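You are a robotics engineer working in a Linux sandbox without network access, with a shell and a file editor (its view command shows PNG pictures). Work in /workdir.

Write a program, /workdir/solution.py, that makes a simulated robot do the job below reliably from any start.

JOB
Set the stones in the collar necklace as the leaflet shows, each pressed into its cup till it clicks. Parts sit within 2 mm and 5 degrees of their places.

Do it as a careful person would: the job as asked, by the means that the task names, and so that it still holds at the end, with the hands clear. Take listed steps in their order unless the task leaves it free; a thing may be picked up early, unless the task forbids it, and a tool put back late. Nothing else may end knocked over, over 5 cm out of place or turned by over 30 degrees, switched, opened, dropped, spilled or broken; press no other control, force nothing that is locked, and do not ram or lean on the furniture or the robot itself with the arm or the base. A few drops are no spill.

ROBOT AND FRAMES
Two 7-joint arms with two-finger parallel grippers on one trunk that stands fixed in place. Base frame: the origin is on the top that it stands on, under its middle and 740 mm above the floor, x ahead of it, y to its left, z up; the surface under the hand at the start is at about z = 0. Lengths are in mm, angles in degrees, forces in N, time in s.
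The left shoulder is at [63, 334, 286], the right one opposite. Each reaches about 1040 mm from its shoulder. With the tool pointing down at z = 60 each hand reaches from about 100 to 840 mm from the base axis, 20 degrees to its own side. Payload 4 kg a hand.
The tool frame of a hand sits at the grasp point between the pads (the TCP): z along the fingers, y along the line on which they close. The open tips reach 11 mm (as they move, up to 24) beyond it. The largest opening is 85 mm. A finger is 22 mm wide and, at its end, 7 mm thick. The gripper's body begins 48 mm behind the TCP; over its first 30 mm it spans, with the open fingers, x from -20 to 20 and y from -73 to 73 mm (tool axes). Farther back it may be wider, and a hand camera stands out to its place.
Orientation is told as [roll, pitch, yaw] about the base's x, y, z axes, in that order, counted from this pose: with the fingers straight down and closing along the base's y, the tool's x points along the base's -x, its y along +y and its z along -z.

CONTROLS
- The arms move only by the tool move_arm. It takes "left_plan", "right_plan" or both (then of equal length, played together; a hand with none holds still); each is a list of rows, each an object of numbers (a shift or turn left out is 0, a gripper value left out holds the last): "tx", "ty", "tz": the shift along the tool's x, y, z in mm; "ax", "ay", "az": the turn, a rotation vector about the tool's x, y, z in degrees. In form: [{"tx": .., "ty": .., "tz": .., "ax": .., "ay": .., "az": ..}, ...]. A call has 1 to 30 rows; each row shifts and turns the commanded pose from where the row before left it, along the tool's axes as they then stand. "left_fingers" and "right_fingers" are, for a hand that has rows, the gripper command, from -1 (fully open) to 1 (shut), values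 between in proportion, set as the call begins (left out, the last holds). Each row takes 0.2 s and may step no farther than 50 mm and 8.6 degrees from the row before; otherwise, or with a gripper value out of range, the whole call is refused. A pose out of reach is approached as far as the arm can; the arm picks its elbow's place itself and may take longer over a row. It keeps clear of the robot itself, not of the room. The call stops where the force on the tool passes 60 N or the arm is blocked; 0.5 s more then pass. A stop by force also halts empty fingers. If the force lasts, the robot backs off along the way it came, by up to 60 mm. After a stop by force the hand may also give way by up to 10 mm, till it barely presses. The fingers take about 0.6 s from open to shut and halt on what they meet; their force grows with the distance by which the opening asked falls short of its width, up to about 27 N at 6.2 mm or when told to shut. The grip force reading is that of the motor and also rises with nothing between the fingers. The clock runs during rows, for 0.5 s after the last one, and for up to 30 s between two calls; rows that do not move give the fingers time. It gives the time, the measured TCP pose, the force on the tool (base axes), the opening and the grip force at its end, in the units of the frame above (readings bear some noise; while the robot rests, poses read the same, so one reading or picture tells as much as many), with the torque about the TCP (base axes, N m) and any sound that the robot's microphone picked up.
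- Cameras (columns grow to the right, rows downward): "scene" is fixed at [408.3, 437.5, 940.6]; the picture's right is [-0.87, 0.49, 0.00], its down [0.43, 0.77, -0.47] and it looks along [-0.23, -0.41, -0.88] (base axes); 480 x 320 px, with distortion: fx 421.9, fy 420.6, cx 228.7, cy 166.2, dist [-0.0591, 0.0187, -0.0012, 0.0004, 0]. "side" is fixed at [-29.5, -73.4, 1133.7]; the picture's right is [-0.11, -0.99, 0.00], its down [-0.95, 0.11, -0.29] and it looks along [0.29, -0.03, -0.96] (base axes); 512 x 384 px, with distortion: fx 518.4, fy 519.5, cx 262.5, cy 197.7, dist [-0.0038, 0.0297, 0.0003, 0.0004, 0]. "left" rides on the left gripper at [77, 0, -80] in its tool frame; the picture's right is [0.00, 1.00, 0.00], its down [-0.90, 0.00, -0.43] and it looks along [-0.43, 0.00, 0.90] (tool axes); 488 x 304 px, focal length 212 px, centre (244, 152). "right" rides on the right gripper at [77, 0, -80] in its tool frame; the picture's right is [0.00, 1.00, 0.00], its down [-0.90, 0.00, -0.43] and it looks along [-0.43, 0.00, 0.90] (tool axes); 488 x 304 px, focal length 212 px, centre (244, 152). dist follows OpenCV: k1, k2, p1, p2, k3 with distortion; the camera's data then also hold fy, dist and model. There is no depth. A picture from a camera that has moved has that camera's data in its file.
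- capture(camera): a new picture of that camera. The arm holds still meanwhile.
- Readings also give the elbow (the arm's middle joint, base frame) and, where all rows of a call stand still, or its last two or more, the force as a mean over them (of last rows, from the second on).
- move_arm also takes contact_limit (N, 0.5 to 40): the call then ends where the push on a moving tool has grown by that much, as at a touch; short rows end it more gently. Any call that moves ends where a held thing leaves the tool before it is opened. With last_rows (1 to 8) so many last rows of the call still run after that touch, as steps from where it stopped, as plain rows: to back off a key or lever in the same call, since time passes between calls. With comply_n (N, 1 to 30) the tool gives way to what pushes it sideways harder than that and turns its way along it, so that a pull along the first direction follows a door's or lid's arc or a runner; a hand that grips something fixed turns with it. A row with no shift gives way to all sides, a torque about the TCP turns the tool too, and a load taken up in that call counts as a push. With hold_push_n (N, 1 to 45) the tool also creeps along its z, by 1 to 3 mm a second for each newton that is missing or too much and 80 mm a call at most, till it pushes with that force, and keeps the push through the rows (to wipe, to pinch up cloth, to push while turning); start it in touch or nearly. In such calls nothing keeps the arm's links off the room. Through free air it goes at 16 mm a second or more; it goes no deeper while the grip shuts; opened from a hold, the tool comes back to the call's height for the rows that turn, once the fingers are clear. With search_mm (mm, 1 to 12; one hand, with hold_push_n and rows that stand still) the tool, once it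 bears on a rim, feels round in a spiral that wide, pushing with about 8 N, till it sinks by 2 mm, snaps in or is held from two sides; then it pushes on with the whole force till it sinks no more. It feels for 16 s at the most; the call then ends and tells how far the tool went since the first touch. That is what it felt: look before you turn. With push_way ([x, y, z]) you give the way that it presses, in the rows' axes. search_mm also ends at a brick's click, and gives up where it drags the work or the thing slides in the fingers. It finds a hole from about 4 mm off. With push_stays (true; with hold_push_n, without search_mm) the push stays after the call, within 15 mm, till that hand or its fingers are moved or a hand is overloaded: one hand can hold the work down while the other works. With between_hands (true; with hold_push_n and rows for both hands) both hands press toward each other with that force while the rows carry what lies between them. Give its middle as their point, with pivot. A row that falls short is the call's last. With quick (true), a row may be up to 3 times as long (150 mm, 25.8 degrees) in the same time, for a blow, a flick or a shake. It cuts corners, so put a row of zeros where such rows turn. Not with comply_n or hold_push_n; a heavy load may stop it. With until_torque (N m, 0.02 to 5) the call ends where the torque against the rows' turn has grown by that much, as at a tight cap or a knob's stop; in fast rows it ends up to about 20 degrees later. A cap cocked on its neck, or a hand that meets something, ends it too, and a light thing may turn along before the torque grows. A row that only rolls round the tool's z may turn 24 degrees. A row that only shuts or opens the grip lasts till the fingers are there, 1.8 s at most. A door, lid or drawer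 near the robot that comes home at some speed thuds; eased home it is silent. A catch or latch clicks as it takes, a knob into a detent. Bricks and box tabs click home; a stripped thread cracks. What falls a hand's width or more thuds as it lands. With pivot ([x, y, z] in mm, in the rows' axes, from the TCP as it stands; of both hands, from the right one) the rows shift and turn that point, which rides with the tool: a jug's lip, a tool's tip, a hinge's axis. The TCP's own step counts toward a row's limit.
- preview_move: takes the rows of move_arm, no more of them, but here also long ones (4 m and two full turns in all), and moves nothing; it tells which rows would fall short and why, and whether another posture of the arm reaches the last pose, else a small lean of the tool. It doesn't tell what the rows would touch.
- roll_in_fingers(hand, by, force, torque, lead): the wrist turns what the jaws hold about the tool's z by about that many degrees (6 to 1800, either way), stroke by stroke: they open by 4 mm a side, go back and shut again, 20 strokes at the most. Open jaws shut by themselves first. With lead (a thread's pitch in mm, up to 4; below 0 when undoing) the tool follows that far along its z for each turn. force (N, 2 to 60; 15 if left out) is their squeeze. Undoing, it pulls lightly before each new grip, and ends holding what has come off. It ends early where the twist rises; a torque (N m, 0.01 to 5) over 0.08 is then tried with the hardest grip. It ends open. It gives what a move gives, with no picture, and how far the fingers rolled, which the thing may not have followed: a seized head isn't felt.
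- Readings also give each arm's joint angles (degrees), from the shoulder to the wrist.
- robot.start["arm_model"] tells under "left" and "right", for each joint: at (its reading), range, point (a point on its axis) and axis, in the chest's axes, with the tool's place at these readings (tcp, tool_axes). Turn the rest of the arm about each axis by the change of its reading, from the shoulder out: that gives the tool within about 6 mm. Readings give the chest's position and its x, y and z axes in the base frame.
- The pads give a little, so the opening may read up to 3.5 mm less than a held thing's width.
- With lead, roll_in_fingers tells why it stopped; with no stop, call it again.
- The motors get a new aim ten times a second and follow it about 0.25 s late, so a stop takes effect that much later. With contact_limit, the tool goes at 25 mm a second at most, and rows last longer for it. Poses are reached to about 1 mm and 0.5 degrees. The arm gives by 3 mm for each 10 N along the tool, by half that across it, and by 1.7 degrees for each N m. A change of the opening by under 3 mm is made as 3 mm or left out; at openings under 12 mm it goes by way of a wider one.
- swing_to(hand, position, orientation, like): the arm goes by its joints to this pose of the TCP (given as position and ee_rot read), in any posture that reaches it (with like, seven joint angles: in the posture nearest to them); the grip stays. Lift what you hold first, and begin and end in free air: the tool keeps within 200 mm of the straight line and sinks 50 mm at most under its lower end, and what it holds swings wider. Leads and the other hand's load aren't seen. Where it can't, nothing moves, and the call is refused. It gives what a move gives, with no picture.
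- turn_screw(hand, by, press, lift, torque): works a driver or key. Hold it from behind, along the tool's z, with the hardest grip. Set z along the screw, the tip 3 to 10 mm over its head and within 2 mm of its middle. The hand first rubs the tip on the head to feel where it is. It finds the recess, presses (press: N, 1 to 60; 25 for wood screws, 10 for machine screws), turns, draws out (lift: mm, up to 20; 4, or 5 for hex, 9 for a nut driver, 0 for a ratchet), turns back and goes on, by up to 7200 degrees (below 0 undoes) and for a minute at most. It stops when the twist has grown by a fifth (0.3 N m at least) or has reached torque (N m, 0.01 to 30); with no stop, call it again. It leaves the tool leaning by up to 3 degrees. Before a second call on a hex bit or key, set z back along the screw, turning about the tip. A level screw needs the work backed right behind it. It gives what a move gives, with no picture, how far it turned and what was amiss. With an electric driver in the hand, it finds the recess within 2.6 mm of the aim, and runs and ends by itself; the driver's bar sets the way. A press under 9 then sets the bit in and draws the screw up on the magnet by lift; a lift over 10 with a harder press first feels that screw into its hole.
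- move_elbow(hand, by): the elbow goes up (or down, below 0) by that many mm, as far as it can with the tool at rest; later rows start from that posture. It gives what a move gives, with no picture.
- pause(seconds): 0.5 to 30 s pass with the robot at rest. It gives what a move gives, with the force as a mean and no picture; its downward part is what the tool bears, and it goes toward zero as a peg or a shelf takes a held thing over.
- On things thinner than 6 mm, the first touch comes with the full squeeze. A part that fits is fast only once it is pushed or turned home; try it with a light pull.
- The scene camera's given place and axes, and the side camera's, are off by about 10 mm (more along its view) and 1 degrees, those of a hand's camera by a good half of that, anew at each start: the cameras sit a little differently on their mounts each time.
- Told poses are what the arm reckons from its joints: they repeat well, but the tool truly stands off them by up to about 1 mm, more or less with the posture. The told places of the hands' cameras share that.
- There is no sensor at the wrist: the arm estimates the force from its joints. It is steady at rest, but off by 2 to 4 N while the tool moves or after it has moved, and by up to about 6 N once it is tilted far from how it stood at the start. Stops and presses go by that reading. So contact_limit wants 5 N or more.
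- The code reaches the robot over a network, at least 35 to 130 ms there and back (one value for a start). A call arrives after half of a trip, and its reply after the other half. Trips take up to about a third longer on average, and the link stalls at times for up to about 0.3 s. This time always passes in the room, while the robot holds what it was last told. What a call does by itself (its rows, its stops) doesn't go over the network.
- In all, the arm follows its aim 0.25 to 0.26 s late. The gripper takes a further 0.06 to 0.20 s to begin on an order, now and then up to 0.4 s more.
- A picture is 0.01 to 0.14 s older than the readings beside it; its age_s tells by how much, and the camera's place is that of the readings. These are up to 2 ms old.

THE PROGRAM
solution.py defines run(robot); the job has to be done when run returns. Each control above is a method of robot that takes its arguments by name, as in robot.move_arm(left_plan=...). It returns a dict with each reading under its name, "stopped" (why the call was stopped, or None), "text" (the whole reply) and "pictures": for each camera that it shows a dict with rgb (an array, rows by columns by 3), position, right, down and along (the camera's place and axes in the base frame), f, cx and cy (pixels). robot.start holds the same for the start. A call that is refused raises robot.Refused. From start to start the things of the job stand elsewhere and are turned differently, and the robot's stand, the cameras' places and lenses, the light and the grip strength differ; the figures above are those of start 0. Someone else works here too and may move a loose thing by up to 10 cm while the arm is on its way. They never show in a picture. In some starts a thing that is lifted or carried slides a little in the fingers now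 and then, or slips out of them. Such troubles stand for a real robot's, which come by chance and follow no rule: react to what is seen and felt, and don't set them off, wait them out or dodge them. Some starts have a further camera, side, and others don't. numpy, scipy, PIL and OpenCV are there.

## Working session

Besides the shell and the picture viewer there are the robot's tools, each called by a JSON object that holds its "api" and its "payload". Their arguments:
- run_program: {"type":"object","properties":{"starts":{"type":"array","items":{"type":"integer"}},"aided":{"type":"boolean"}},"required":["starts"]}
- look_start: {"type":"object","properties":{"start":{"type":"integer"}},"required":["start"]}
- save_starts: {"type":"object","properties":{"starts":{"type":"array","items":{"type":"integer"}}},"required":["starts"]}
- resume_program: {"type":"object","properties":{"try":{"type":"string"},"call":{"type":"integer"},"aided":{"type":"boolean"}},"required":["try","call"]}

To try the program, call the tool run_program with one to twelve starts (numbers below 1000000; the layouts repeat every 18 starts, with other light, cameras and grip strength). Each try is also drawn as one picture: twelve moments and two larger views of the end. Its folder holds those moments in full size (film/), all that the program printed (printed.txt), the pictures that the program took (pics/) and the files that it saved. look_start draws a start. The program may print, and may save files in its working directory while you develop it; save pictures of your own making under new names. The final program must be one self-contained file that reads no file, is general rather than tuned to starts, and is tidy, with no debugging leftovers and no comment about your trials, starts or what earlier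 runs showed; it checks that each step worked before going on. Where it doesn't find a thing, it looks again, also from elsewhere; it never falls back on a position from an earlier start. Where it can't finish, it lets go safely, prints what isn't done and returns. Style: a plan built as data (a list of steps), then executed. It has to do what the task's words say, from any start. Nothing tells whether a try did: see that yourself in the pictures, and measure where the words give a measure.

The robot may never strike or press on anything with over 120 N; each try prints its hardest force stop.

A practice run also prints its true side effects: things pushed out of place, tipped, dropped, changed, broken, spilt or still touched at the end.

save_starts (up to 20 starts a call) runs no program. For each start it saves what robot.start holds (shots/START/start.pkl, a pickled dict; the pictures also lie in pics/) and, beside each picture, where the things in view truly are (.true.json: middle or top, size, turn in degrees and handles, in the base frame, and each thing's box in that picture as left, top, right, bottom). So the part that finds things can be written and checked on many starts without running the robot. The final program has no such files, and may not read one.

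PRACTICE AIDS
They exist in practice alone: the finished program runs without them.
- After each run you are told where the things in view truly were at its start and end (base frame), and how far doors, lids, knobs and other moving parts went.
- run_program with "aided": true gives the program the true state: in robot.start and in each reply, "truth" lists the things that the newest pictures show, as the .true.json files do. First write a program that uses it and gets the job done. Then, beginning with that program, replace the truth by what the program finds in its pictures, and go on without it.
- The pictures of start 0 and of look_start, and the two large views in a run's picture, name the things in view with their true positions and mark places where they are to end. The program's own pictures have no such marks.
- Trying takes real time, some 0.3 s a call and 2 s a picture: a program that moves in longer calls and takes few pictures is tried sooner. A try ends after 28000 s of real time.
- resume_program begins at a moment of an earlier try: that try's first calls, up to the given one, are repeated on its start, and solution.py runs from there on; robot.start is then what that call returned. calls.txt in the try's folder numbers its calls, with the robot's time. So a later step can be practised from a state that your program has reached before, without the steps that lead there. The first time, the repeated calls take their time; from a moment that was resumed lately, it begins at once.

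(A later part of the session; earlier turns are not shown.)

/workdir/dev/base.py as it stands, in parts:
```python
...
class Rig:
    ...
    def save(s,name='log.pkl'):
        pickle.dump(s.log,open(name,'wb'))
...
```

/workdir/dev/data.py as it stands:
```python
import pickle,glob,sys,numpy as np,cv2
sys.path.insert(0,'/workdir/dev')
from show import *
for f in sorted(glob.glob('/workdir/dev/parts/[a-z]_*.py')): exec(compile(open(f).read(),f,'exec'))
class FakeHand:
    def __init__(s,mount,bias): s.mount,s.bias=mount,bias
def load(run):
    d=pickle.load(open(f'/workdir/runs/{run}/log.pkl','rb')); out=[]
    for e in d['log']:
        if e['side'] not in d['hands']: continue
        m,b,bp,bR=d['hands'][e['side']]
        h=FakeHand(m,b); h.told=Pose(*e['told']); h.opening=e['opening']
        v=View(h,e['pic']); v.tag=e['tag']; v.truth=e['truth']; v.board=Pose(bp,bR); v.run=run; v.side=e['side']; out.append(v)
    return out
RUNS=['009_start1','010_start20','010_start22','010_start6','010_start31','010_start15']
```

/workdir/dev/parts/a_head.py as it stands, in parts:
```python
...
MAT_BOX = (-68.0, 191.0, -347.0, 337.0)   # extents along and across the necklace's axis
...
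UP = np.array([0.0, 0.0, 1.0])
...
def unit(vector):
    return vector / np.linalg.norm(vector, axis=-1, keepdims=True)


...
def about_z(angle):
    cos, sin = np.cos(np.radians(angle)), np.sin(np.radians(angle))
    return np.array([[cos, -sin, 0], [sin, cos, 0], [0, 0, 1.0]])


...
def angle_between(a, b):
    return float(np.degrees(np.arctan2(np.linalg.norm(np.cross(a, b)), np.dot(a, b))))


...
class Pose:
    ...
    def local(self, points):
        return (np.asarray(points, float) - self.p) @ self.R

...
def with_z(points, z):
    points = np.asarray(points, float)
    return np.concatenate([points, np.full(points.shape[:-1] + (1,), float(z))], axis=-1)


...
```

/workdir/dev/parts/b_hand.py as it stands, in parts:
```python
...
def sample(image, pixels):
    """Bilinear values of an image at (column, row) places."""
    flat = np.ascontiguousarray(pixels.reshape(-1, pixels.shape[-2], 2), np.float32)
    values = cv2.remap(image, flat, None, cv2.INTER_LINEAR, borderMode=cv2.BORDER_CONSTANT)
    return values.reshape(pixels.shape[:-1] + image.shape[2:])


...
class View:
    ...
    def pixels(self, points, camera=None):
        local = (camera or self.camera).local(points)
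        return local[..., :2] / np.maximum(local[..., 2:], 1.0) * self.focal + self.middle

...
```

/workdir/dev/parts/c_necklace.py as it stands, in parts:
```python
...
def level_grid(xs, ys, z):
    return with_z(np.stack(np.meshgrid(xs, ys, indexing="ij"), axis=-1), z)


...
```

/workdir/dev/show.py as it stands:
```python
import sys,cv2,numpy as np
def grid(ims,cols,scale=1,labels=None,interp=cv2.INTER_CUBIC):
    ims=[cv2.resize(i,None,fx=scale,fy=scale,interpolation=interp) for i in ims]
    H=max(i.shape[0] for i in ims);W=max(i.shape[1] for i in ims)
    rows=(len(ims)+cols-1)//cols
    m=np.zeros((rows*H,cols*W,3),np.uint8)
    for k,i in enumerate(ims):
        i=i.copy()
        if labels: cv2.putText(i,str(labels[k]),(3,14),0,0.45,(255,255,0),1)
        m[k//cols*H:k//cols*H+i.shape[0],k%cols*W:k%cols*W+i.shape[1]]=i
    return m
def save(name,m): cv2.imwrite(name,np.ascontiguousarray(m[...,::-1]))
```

View /workdir/dev/a.png

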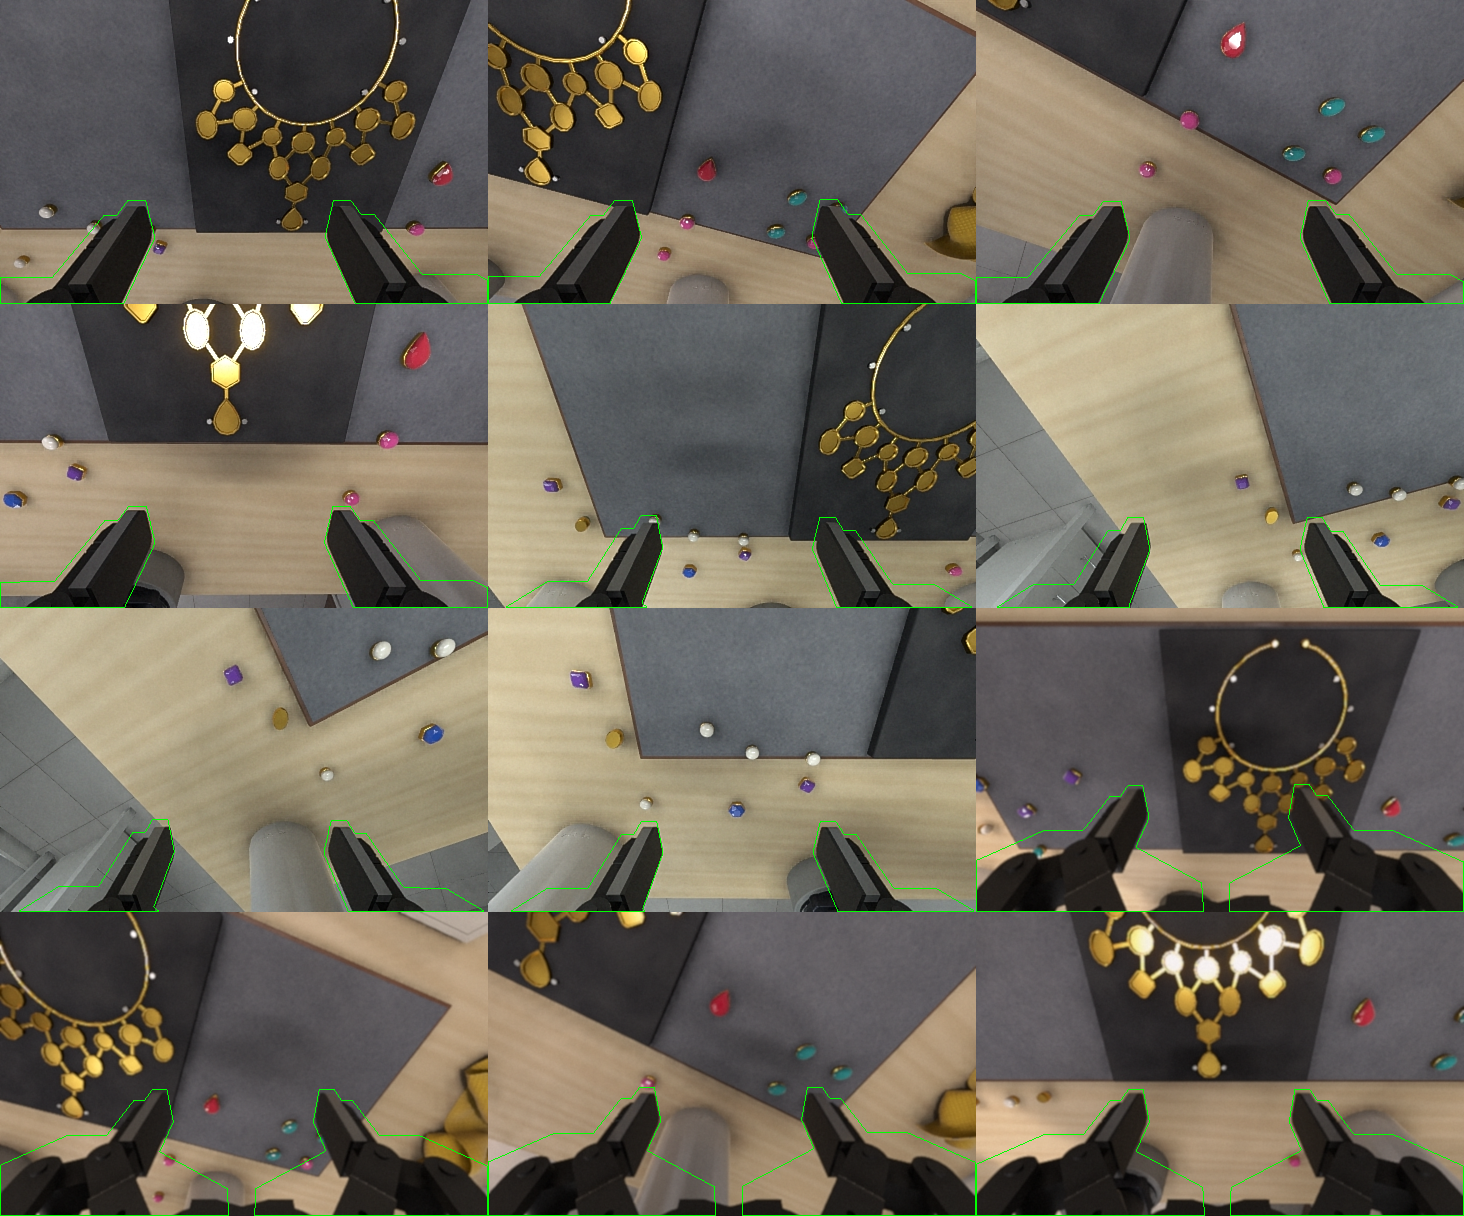

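```bash
cd /workdir; cat > dev/v2.py <<'E'
from data import *
ims=[];lab=[]
for r in sys.argv[1:]:
    for v in load(r):
        if v.tag[0]=='close':
            c=np.array(v.tag[2]); p=v.pixels(c)
            t=min(v.truth,key=lambda t:np.linalg.norm(t['centre']-c)) if v.truth else {}
            ims.append(cv2.getRectSubPix(v.rgb,(48,48),tuple(map(float,np.round(p)+.5)))); lab.append(f"{v.tag[1][:4]} {t.get('tilt')}")
save('a.png',grid(ims,10,3,lab))
E
cd dev; python v2.py 009_start1 010_start20 010_start22; cp a.png b.png; python v2.py 010_start6 010_start31 010_start15
```

```text
(no output)
```

View /workdir/dev/b.png

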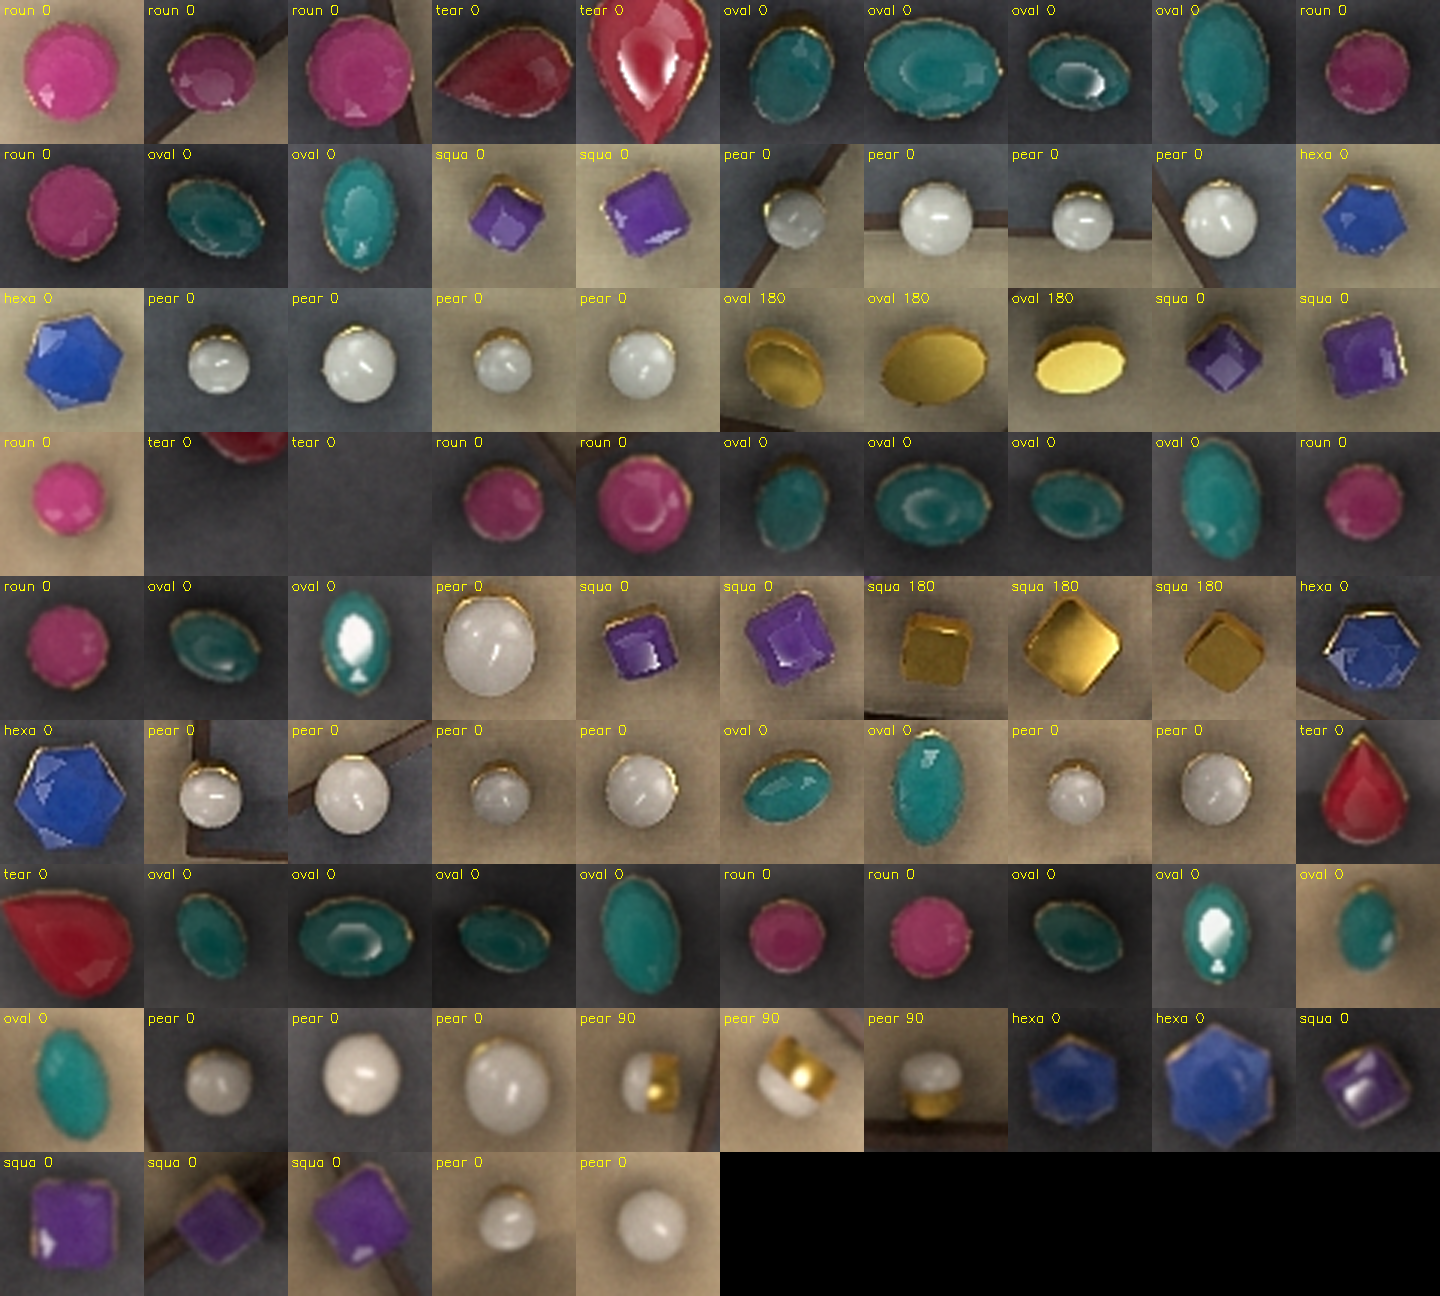

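View /workdir/dev/a.png

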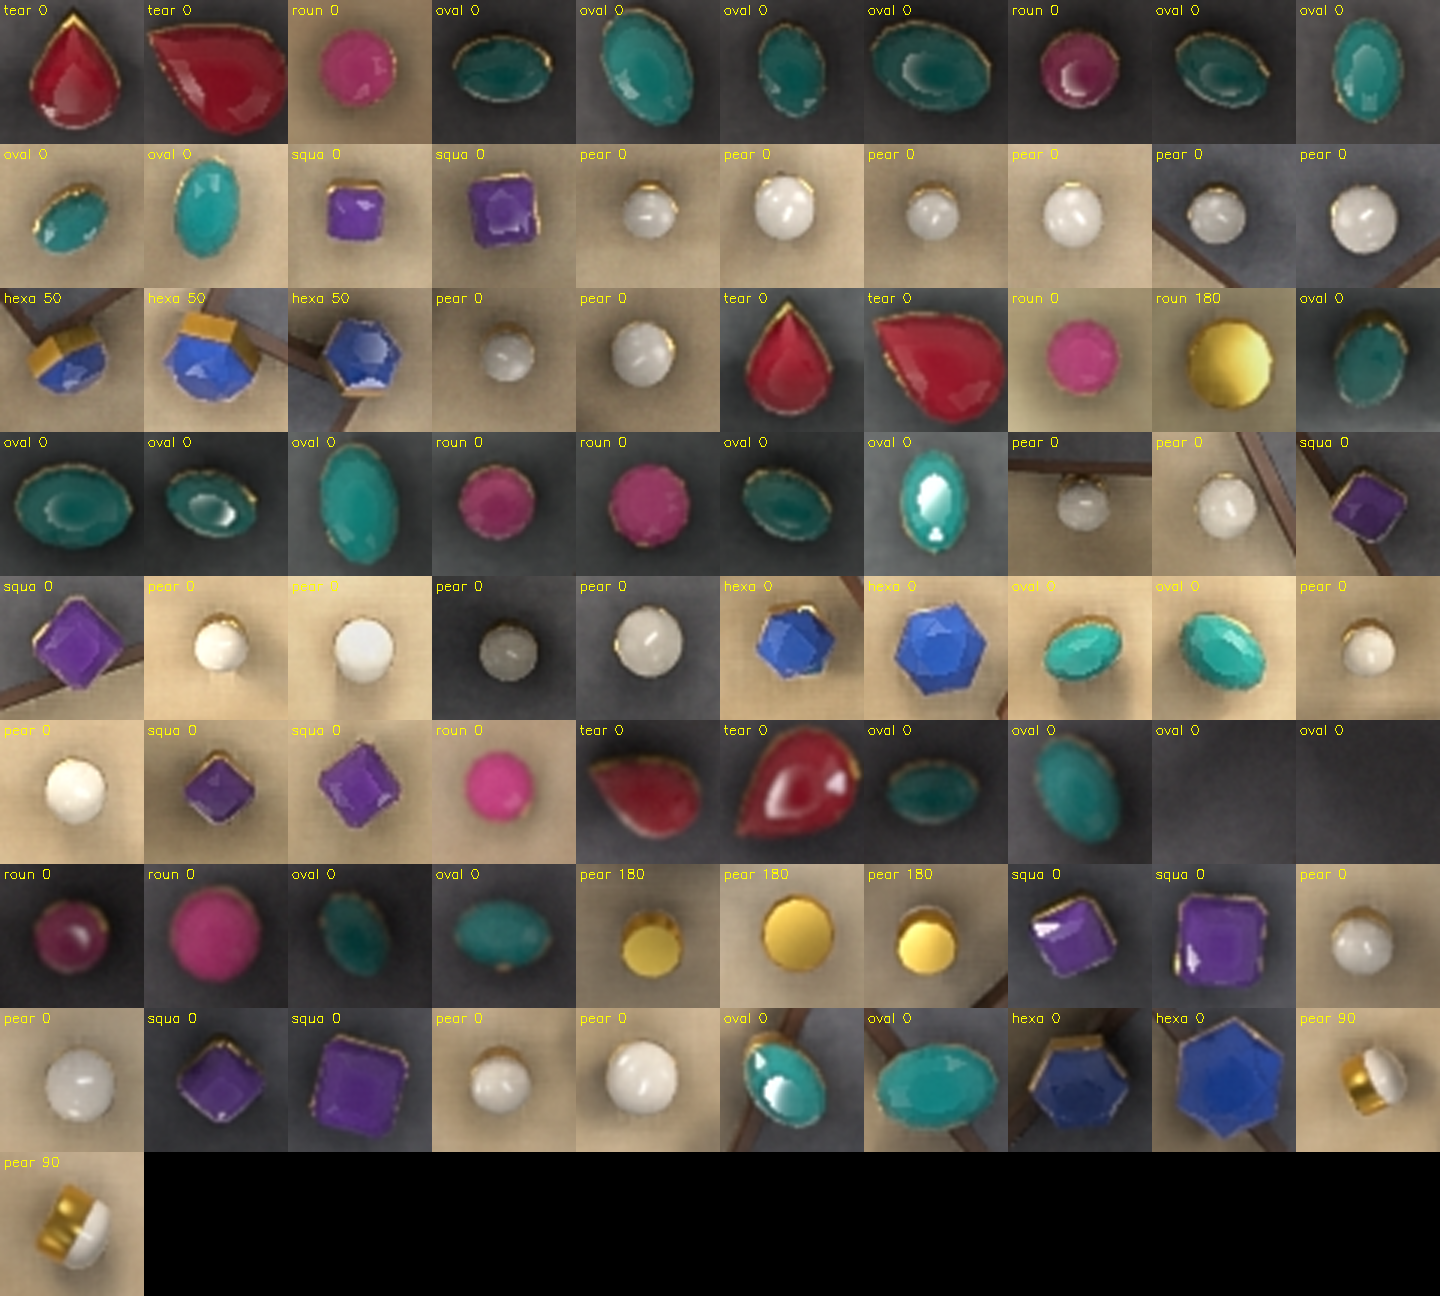

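```bash
cd /workdir; cat > dev/v3.py <<'E'
from data import *
ims=[]
for r in ['009_start1','010_start15']:
  V=load(r)
  for z in (10,22):
    us=np.arange(-100,230,.5); vs=np.arange(-400,400,.5)
    acc=[]
    for v in V:
        if v.tag in('survey','cal','find'):
            px=v.pixels(v.board(level_grid(us,vs,z)))
            im=sample(v.rgb,px).astype('f4'); ok=(sample(v.free,px)>.99)&(v.camera.local(v.board(level_grid(us,vs,z)))[...,2]>50)
            im[~ok]=np.nan; acc.append(im)
    m=np.nan_to_num(np.nanmedian(acc,axis=0)).astype('u1')
    g=m.astype('f4').mean(-1)
    def edges(prof,xs,n):
        d=np.abs(np.convolve(prof,[1,1,1,1,0,-1,-1,-1,-1],'same')); d[:8]=0;d[-8:]=0; out=[]
        for _ in range(n):
            i=d.argmax(); out.append((float(xs[i]),int(d[i]))); d[max(0,i-5):i+6]=0
        return sorted(out)
    for a,b in ((-300,-150),(150,300),(-100,-80)):
        print(r,z,'u edges',a,edges(np.median(g[:,(vs>a)&(vs<b)],1),us,5))
    for a,b in ((-40,40),(140,180)):
        print(r,z,'v edges',a,[e for e in edges(np.median(g[(us>a)&(us<b)],0),vs,14) if abs(e[0])>90])
    if z==10: ims.append(m)
save('a.png',grid(ims,1,.8))
E
cd dev; python v3.py 2>&1 | grep -v Warn
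```

```text
  m=np.nan_to_num(np.nanmedian(acc,axis=0)).astype('u1')
009_start1 10 u edges -300 [(-79.5, 241), (-76.0, 30), (194.5, 63), (197.5, 253), (212.0, 14)]
009_start1 10 u edges 150 [(-96.0, 149), (-80.0, 216), (-76.5, 50), (194.5, 94), (197.5, 240)]
009_start1 10 u edges -100 [(-95.5, 222), (49.0, 150), (64.5, 99), (68.0, 68), (199.5, 286)]
009_start1 10 v edges -40 [(-358.0, 16), (-355.0, 31), (-349.5, 220), (-346.0, 42), (-256.5, 14), (-120.5, 27), (-116.5, 61), (-113.5, 26), (119.0, 121), (345.5, 83), (348.5, 295), (353.5, 14)]
009_start1 10 v edges 140 [(-377.0, 24), (-355.0, 24), (-349.0, 184), (-346.0, 99), (-116.5, 78), (117.0, 71), (257.5, 26), (308.5, 37), (345.0, 29), (348.5, 194)]
009_start1 22 u edges -300 [(-69.5, 108), (-64.5, 126), (187.0, 68), (190.5, 84), (193.5, 36)]
009_start1 22 u edges 150 [(-92.5, 515), (-87.5, 79), (-71.0, 146), (-64.0, 50), (190.0, 141)]
009_start1 22 u edges -100 [(-79.0, 187), (46.5, 182), (67.0, 112), (70.0, 141), (191.0, 331)]
009_start1 22 v edges -40 [(-355.0, 35), (-352.0, 75), (-345.0, 43), (-338.5, 200), (-335.0, 36), (-109.5, 109), (109.0, 138), (332.5, 75), (335.5, 296), (390.5, 530)]
009_start1 22 v edges 140 [(-356.0, 49), (-352.5, 81), (-348.5, 65), (-343.5, 45), (-338.0, 46), (-109.5, 98), (109.5, 98), (332.0, 84), (337.0, 121)]
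010_start15 10 u edges -300 [(-90.0, 50), (-80.5, 210), (-77.0, 83), (194.5, 50), (197.5, 206)]
010_start15 10 u edges 150 [(-83.0, 49), (-80.0, 178), (-76.5, 67), (194.5, 48), (197.5, 199)]
010_start15 10 u edges -100 [(-81.0, 228), (45.5, 66), (50.5, 74), (63.5, 92), (199.0, 219)]
010_start15 10 v edges -40 [(-351.5, 37), (-348.5, 176), (-345.0, 31), (-121.5, 22), (-118.5, 58), (-114.0, 22), (113.0, 30), (118.5, 83), (126.0, 16), (344.0, 27), (348.0, 178), (351.0, 16)]
010_start15 10 v edges 140 [(-378.0, 48), (-349.0, 266), (-346.0, 81), (-115.0, 70), (116.0, 58), (347.0, 126), (350.0, 57)]
010_start15 22 u edges -300 [(-88.5, 56), (-82.0, 56), (-79.0, 199), (-76.0, 77), (189.5, 120)]
010_start15 22 u edges 150 [(-85.5, 36), (-82.5, 44), (-79.5, 174), (-76.0, 61), (189.0, 89)]
010_start15 22 u edges -100 [(-78.5, 144), (-73.5, 238), (45.5, 135), (70.0, 131), (190.5, 244)]
010_start15 22 v edges -40 [(-343.5, 18), (-338.5, 181), (-112.0, 16), (-109.0, 102), (106.5, 18), (109.5, 104), (112.5, 19), (332.5, 19), (336.5, 168), (339.5, 24)]
010_start15 22 v edges 140 [(-358.0, 43), (-346.0, 34), (-343.0, 90), (-337.5, 81), (-109.5, 76), (109.5, 100), (298.0, 39), (333.5, 136), (336.5, 51)]
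```

View /workdir/dev/a.png

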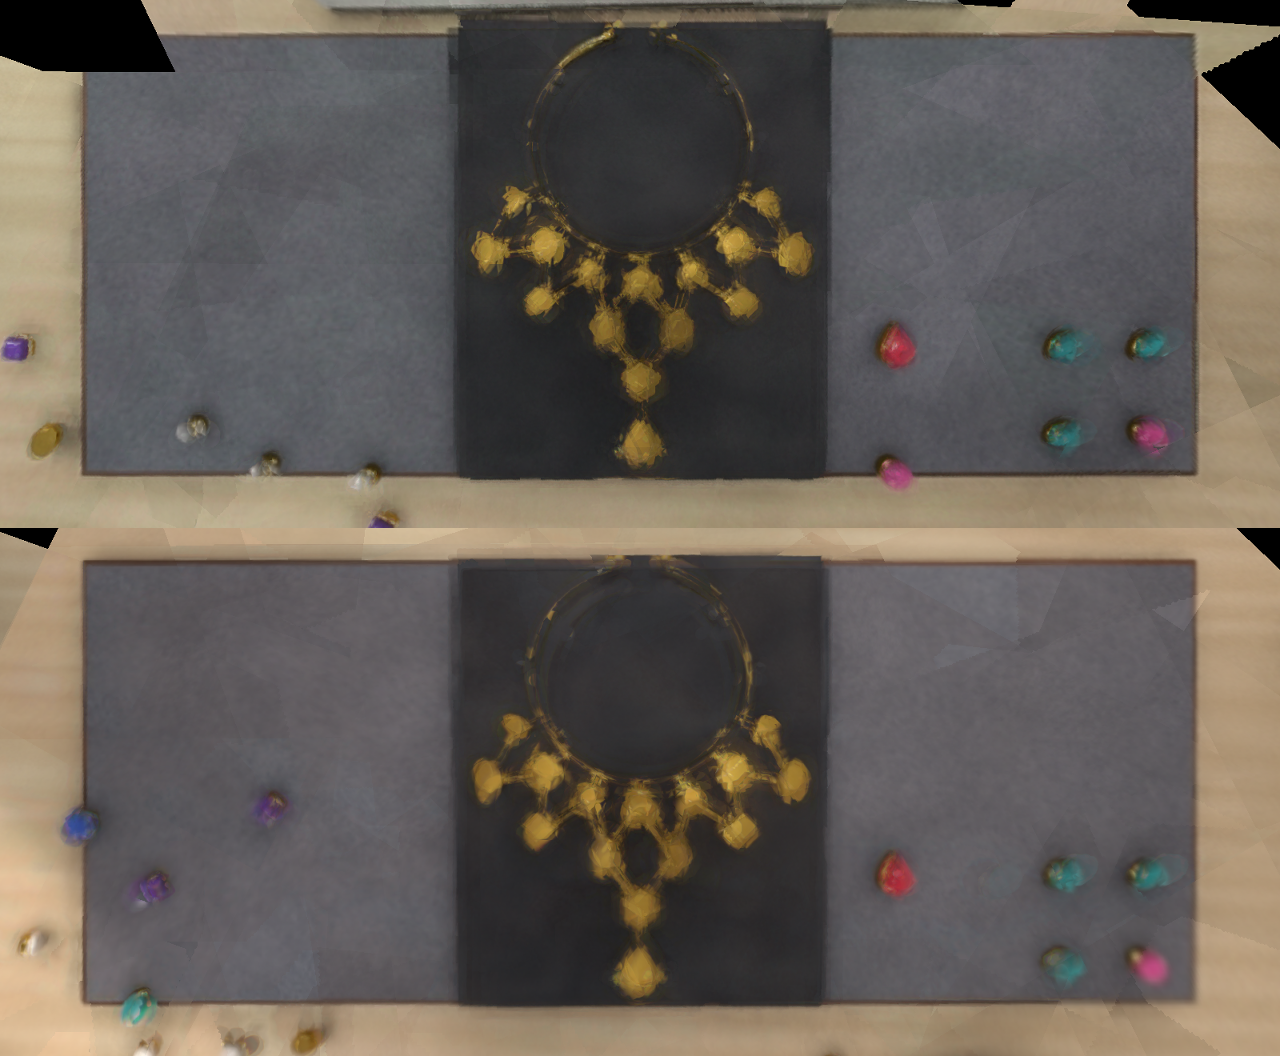

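```bash
cd /workdir; sed -i 's/^MAT_BOX = .*/MAT_BOX = (-79.5, 197.3, -348.3, 348.3)   # extents along and across the necklace'"'"'s axis/; s/^PAD_BOX = .*/PAD_BOX = (-73.0, 190.3, -109.5, 109.5)/' dev/parts/a_head.py
cat > dev/v4.py <<'E'
from data import *
col={'pearl':(255,255,255),'round':(255,80,200),'oval':(0,220,200),'square':(160,60,255),'hexagon':(60,110,255),'teardrop':(255,30,30),'gold':(255,200,0),'mat':(120,120,120),'wood':(190,140,90),'pad':(70,70,70),'brown':(120,60,20)}
pts={k:[] for k in col}
for r in RUNS:
    V=load(r); wb={}
    for s in ('left','right'):
        a=[]
        for v in V:
            if v.side==s and v.tag=='cal':
                g=level_grid(np.arange(-60,180,6),np.r_[np.arange(-330,-130,6),np.arange(130,330,6)],10)
                px=v.pixels(v.board(g)); ok=sample(v.free,px)>.99; a.append(sample(v.rgb,px)[ok])
        m=np.median(np.vstack(a),0); wb[s]=m/m[1]; print(r,s,m)
    for v in V:
        if v.tag[0]!='close': continue
        im=v.rgb/wb[v.side].astype('f4'); im=im.astype('f4')
        c=np.array(v.tag[2]); t=min(v.truth,key=lambda t:np.linalg.norm(t['centre']-c))
        if np.linalg.norm(t['centre']-c)>2: continue
        k=t['name'].split()[0]
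        rng=np.random.default_rng(0)
        def add(k,P,n=40):
            px=v.pixels(P[None]); ok=sample(v.free,px)[0]>.99; x=sample(im,px)[0][ok][:n]; pts[k].append(x)
        d=rng.uniform(-1,1,(300,2)); d=d[np.hypot(*d.T)<1]
        if t['tilt']==0: add(k,c+with_z(d*5,3))
        if t['tilt']==180: add('gold',c+with_z(d*5.5,5),200)
        if t['tilt']==0:
            u=unit((v.camera.p-c)[:2]); 
            if angle_between(v.camera.p-c,UP)>25 and k in('pearl','round'): add('gold',c+with_z(np.array([about_z(a)[:2,:2]@u*(6.9 if k=='pearl' else 8.8) for a in range(-30,31,6)]),-3))
        P=c+with_z(unit(d)*rng.uniform(16,24,(len(d),1)),-6); L=v.board.local(P)
        ins=np.minimum(np.minimum(L[:,0]-MAT_BOX[0],MAT_BOX[1]-L[:,0]),348-abs(L[:,1]))
        if c[2]>12: 
            if (ins>6).any(): add('mat',P[ins>6],20)
        elif (ins<-12).any(): add('wood',P[ins<-12],20)
        add('brown',v.board(with_z(np.c_[np.full(100,196.),np.linspace(120,340,100)*rng.choice([-1,1],100)],9.5)),5)
I=np.zeros((1000,1400,3),'u1')
for x in np.arange(-2,2.1,.5): cv2.line(I,(int(600+x*350),0),(int(600+x*350),1000),(40,40,40)); cv2.line(I,(0,int(500-x*350)),(1400,int(500-x*350)),(40,40,40))
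for k in col:
    if not pts[k]: continue
    x=np.vstack(pts[k]); l=np.log(x+4); a=l[:,0]-l[:,1]; b=l[:,2]-l[:,1]
    print(k,len(x),'a',np.percentile(a,[2,16,50,84,98]).round(2),'b',np.percentile(b,[2,16,50,84,98]).round(2),'lum',np.percentile(x.max(1),[2,50,98]).round(0), 'rgb',np.median(x/x.max(1,keepdims=True),0).round(2))
    for p,q in zip(a,b): cv2.circle(I,(int(600+p*350),int(500-q*350)),1,col[k],-1)
save('a.png',I)
E
cd dev; python v4.py
```

```text
009_start1 left [89. 89. 94.]
009_start1 right [90. 95. 98.]
010_start20 left [98. 95. 97.]
010_start20 right [94. 91. 94.]
010_start22 left [95. 91. 90.]
010_start22 right [97. 93. 93.]
010_start6 left [95. 91. 90.]
010_start6 right [110. 109. 113.]
010_start31 left [108. 110. 110.]
010_start31 right [99. 97. 97.]
010_start15 left [101.  96. 100.]
010_start15 right [104. 105. 112.]
pearl 1600 a [-0.01  0.02  0.04  0.05  0.07] b [-0.15 -0.12 -0.09 -0.08 -0.04] lum [120. 186. 252.] rgb [1.   0.96 0.87]
round 800 a [0.38 0.79 0.93 1.04 1.12] b [0.13 0.39 0.5  0.59 0.66] lum [ 89. 137. 189.] rgb [1.   0.38 0.64]
oval 1760 a [-1.68 -1.32 -0.93 -0.52 -0.05] b [-0.1  -0.07 -0.05 -0.04 -0.02] lum [ 53.  98. 245.] rgb [0.37 1.   0.95]
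square 800 a [0.12 0.29 0.43 0.53 0.62] b [0.2  0.49 0.68 0.84 0.95] lum [ 71. 115. 162.] rgb [0.77 0.49 1.  ]
hexagon 400 a [-0.76 -0.66 -0.45 -0.28 -0.17] b [0.4  0.52 0.63 0.71 0.74] lum [ 74. 131. 197.] rgb [0.32 0.52 1.  ]
teardrop 400 a [0.17 0.8  1.2  1.53 1.84] b [-0.03  0.07  0.2   0.38  0.57] lum [ 95. 133. 219.] rgb [1.   0.28 0.35]
gold 2231 a [0.06 0.15 0.21 0.24 0.29] b [-1.02 -0.94 -0.89 -0.67 -0.16] lum [ 41. 161. 255.] rgb [1.   0.81 0.32]
mat 1820 a [-0.03 -0.01  0.    0.02  0.03] b [-0.03 -0.01  0.    0.01  0.03] lum [ 39.  67. 105.] rgb [1.   0.99 1.  ]
wood 1420 a [0.09 0.1  0.12 0.13 0.15] b [-0.29 -0.27 -0.25 -0.23 -0.21] lum [108. 158. 225.] rgb [1.   0.89 0.68]
brown 754 a [-0.    0.07  0.21  0.28  0.4 ] b [-0.38 -0.25 -0.18 -0.03  0.19] lum [ 42.  80. 172.] rgb [1.   0.8  0.67]
```

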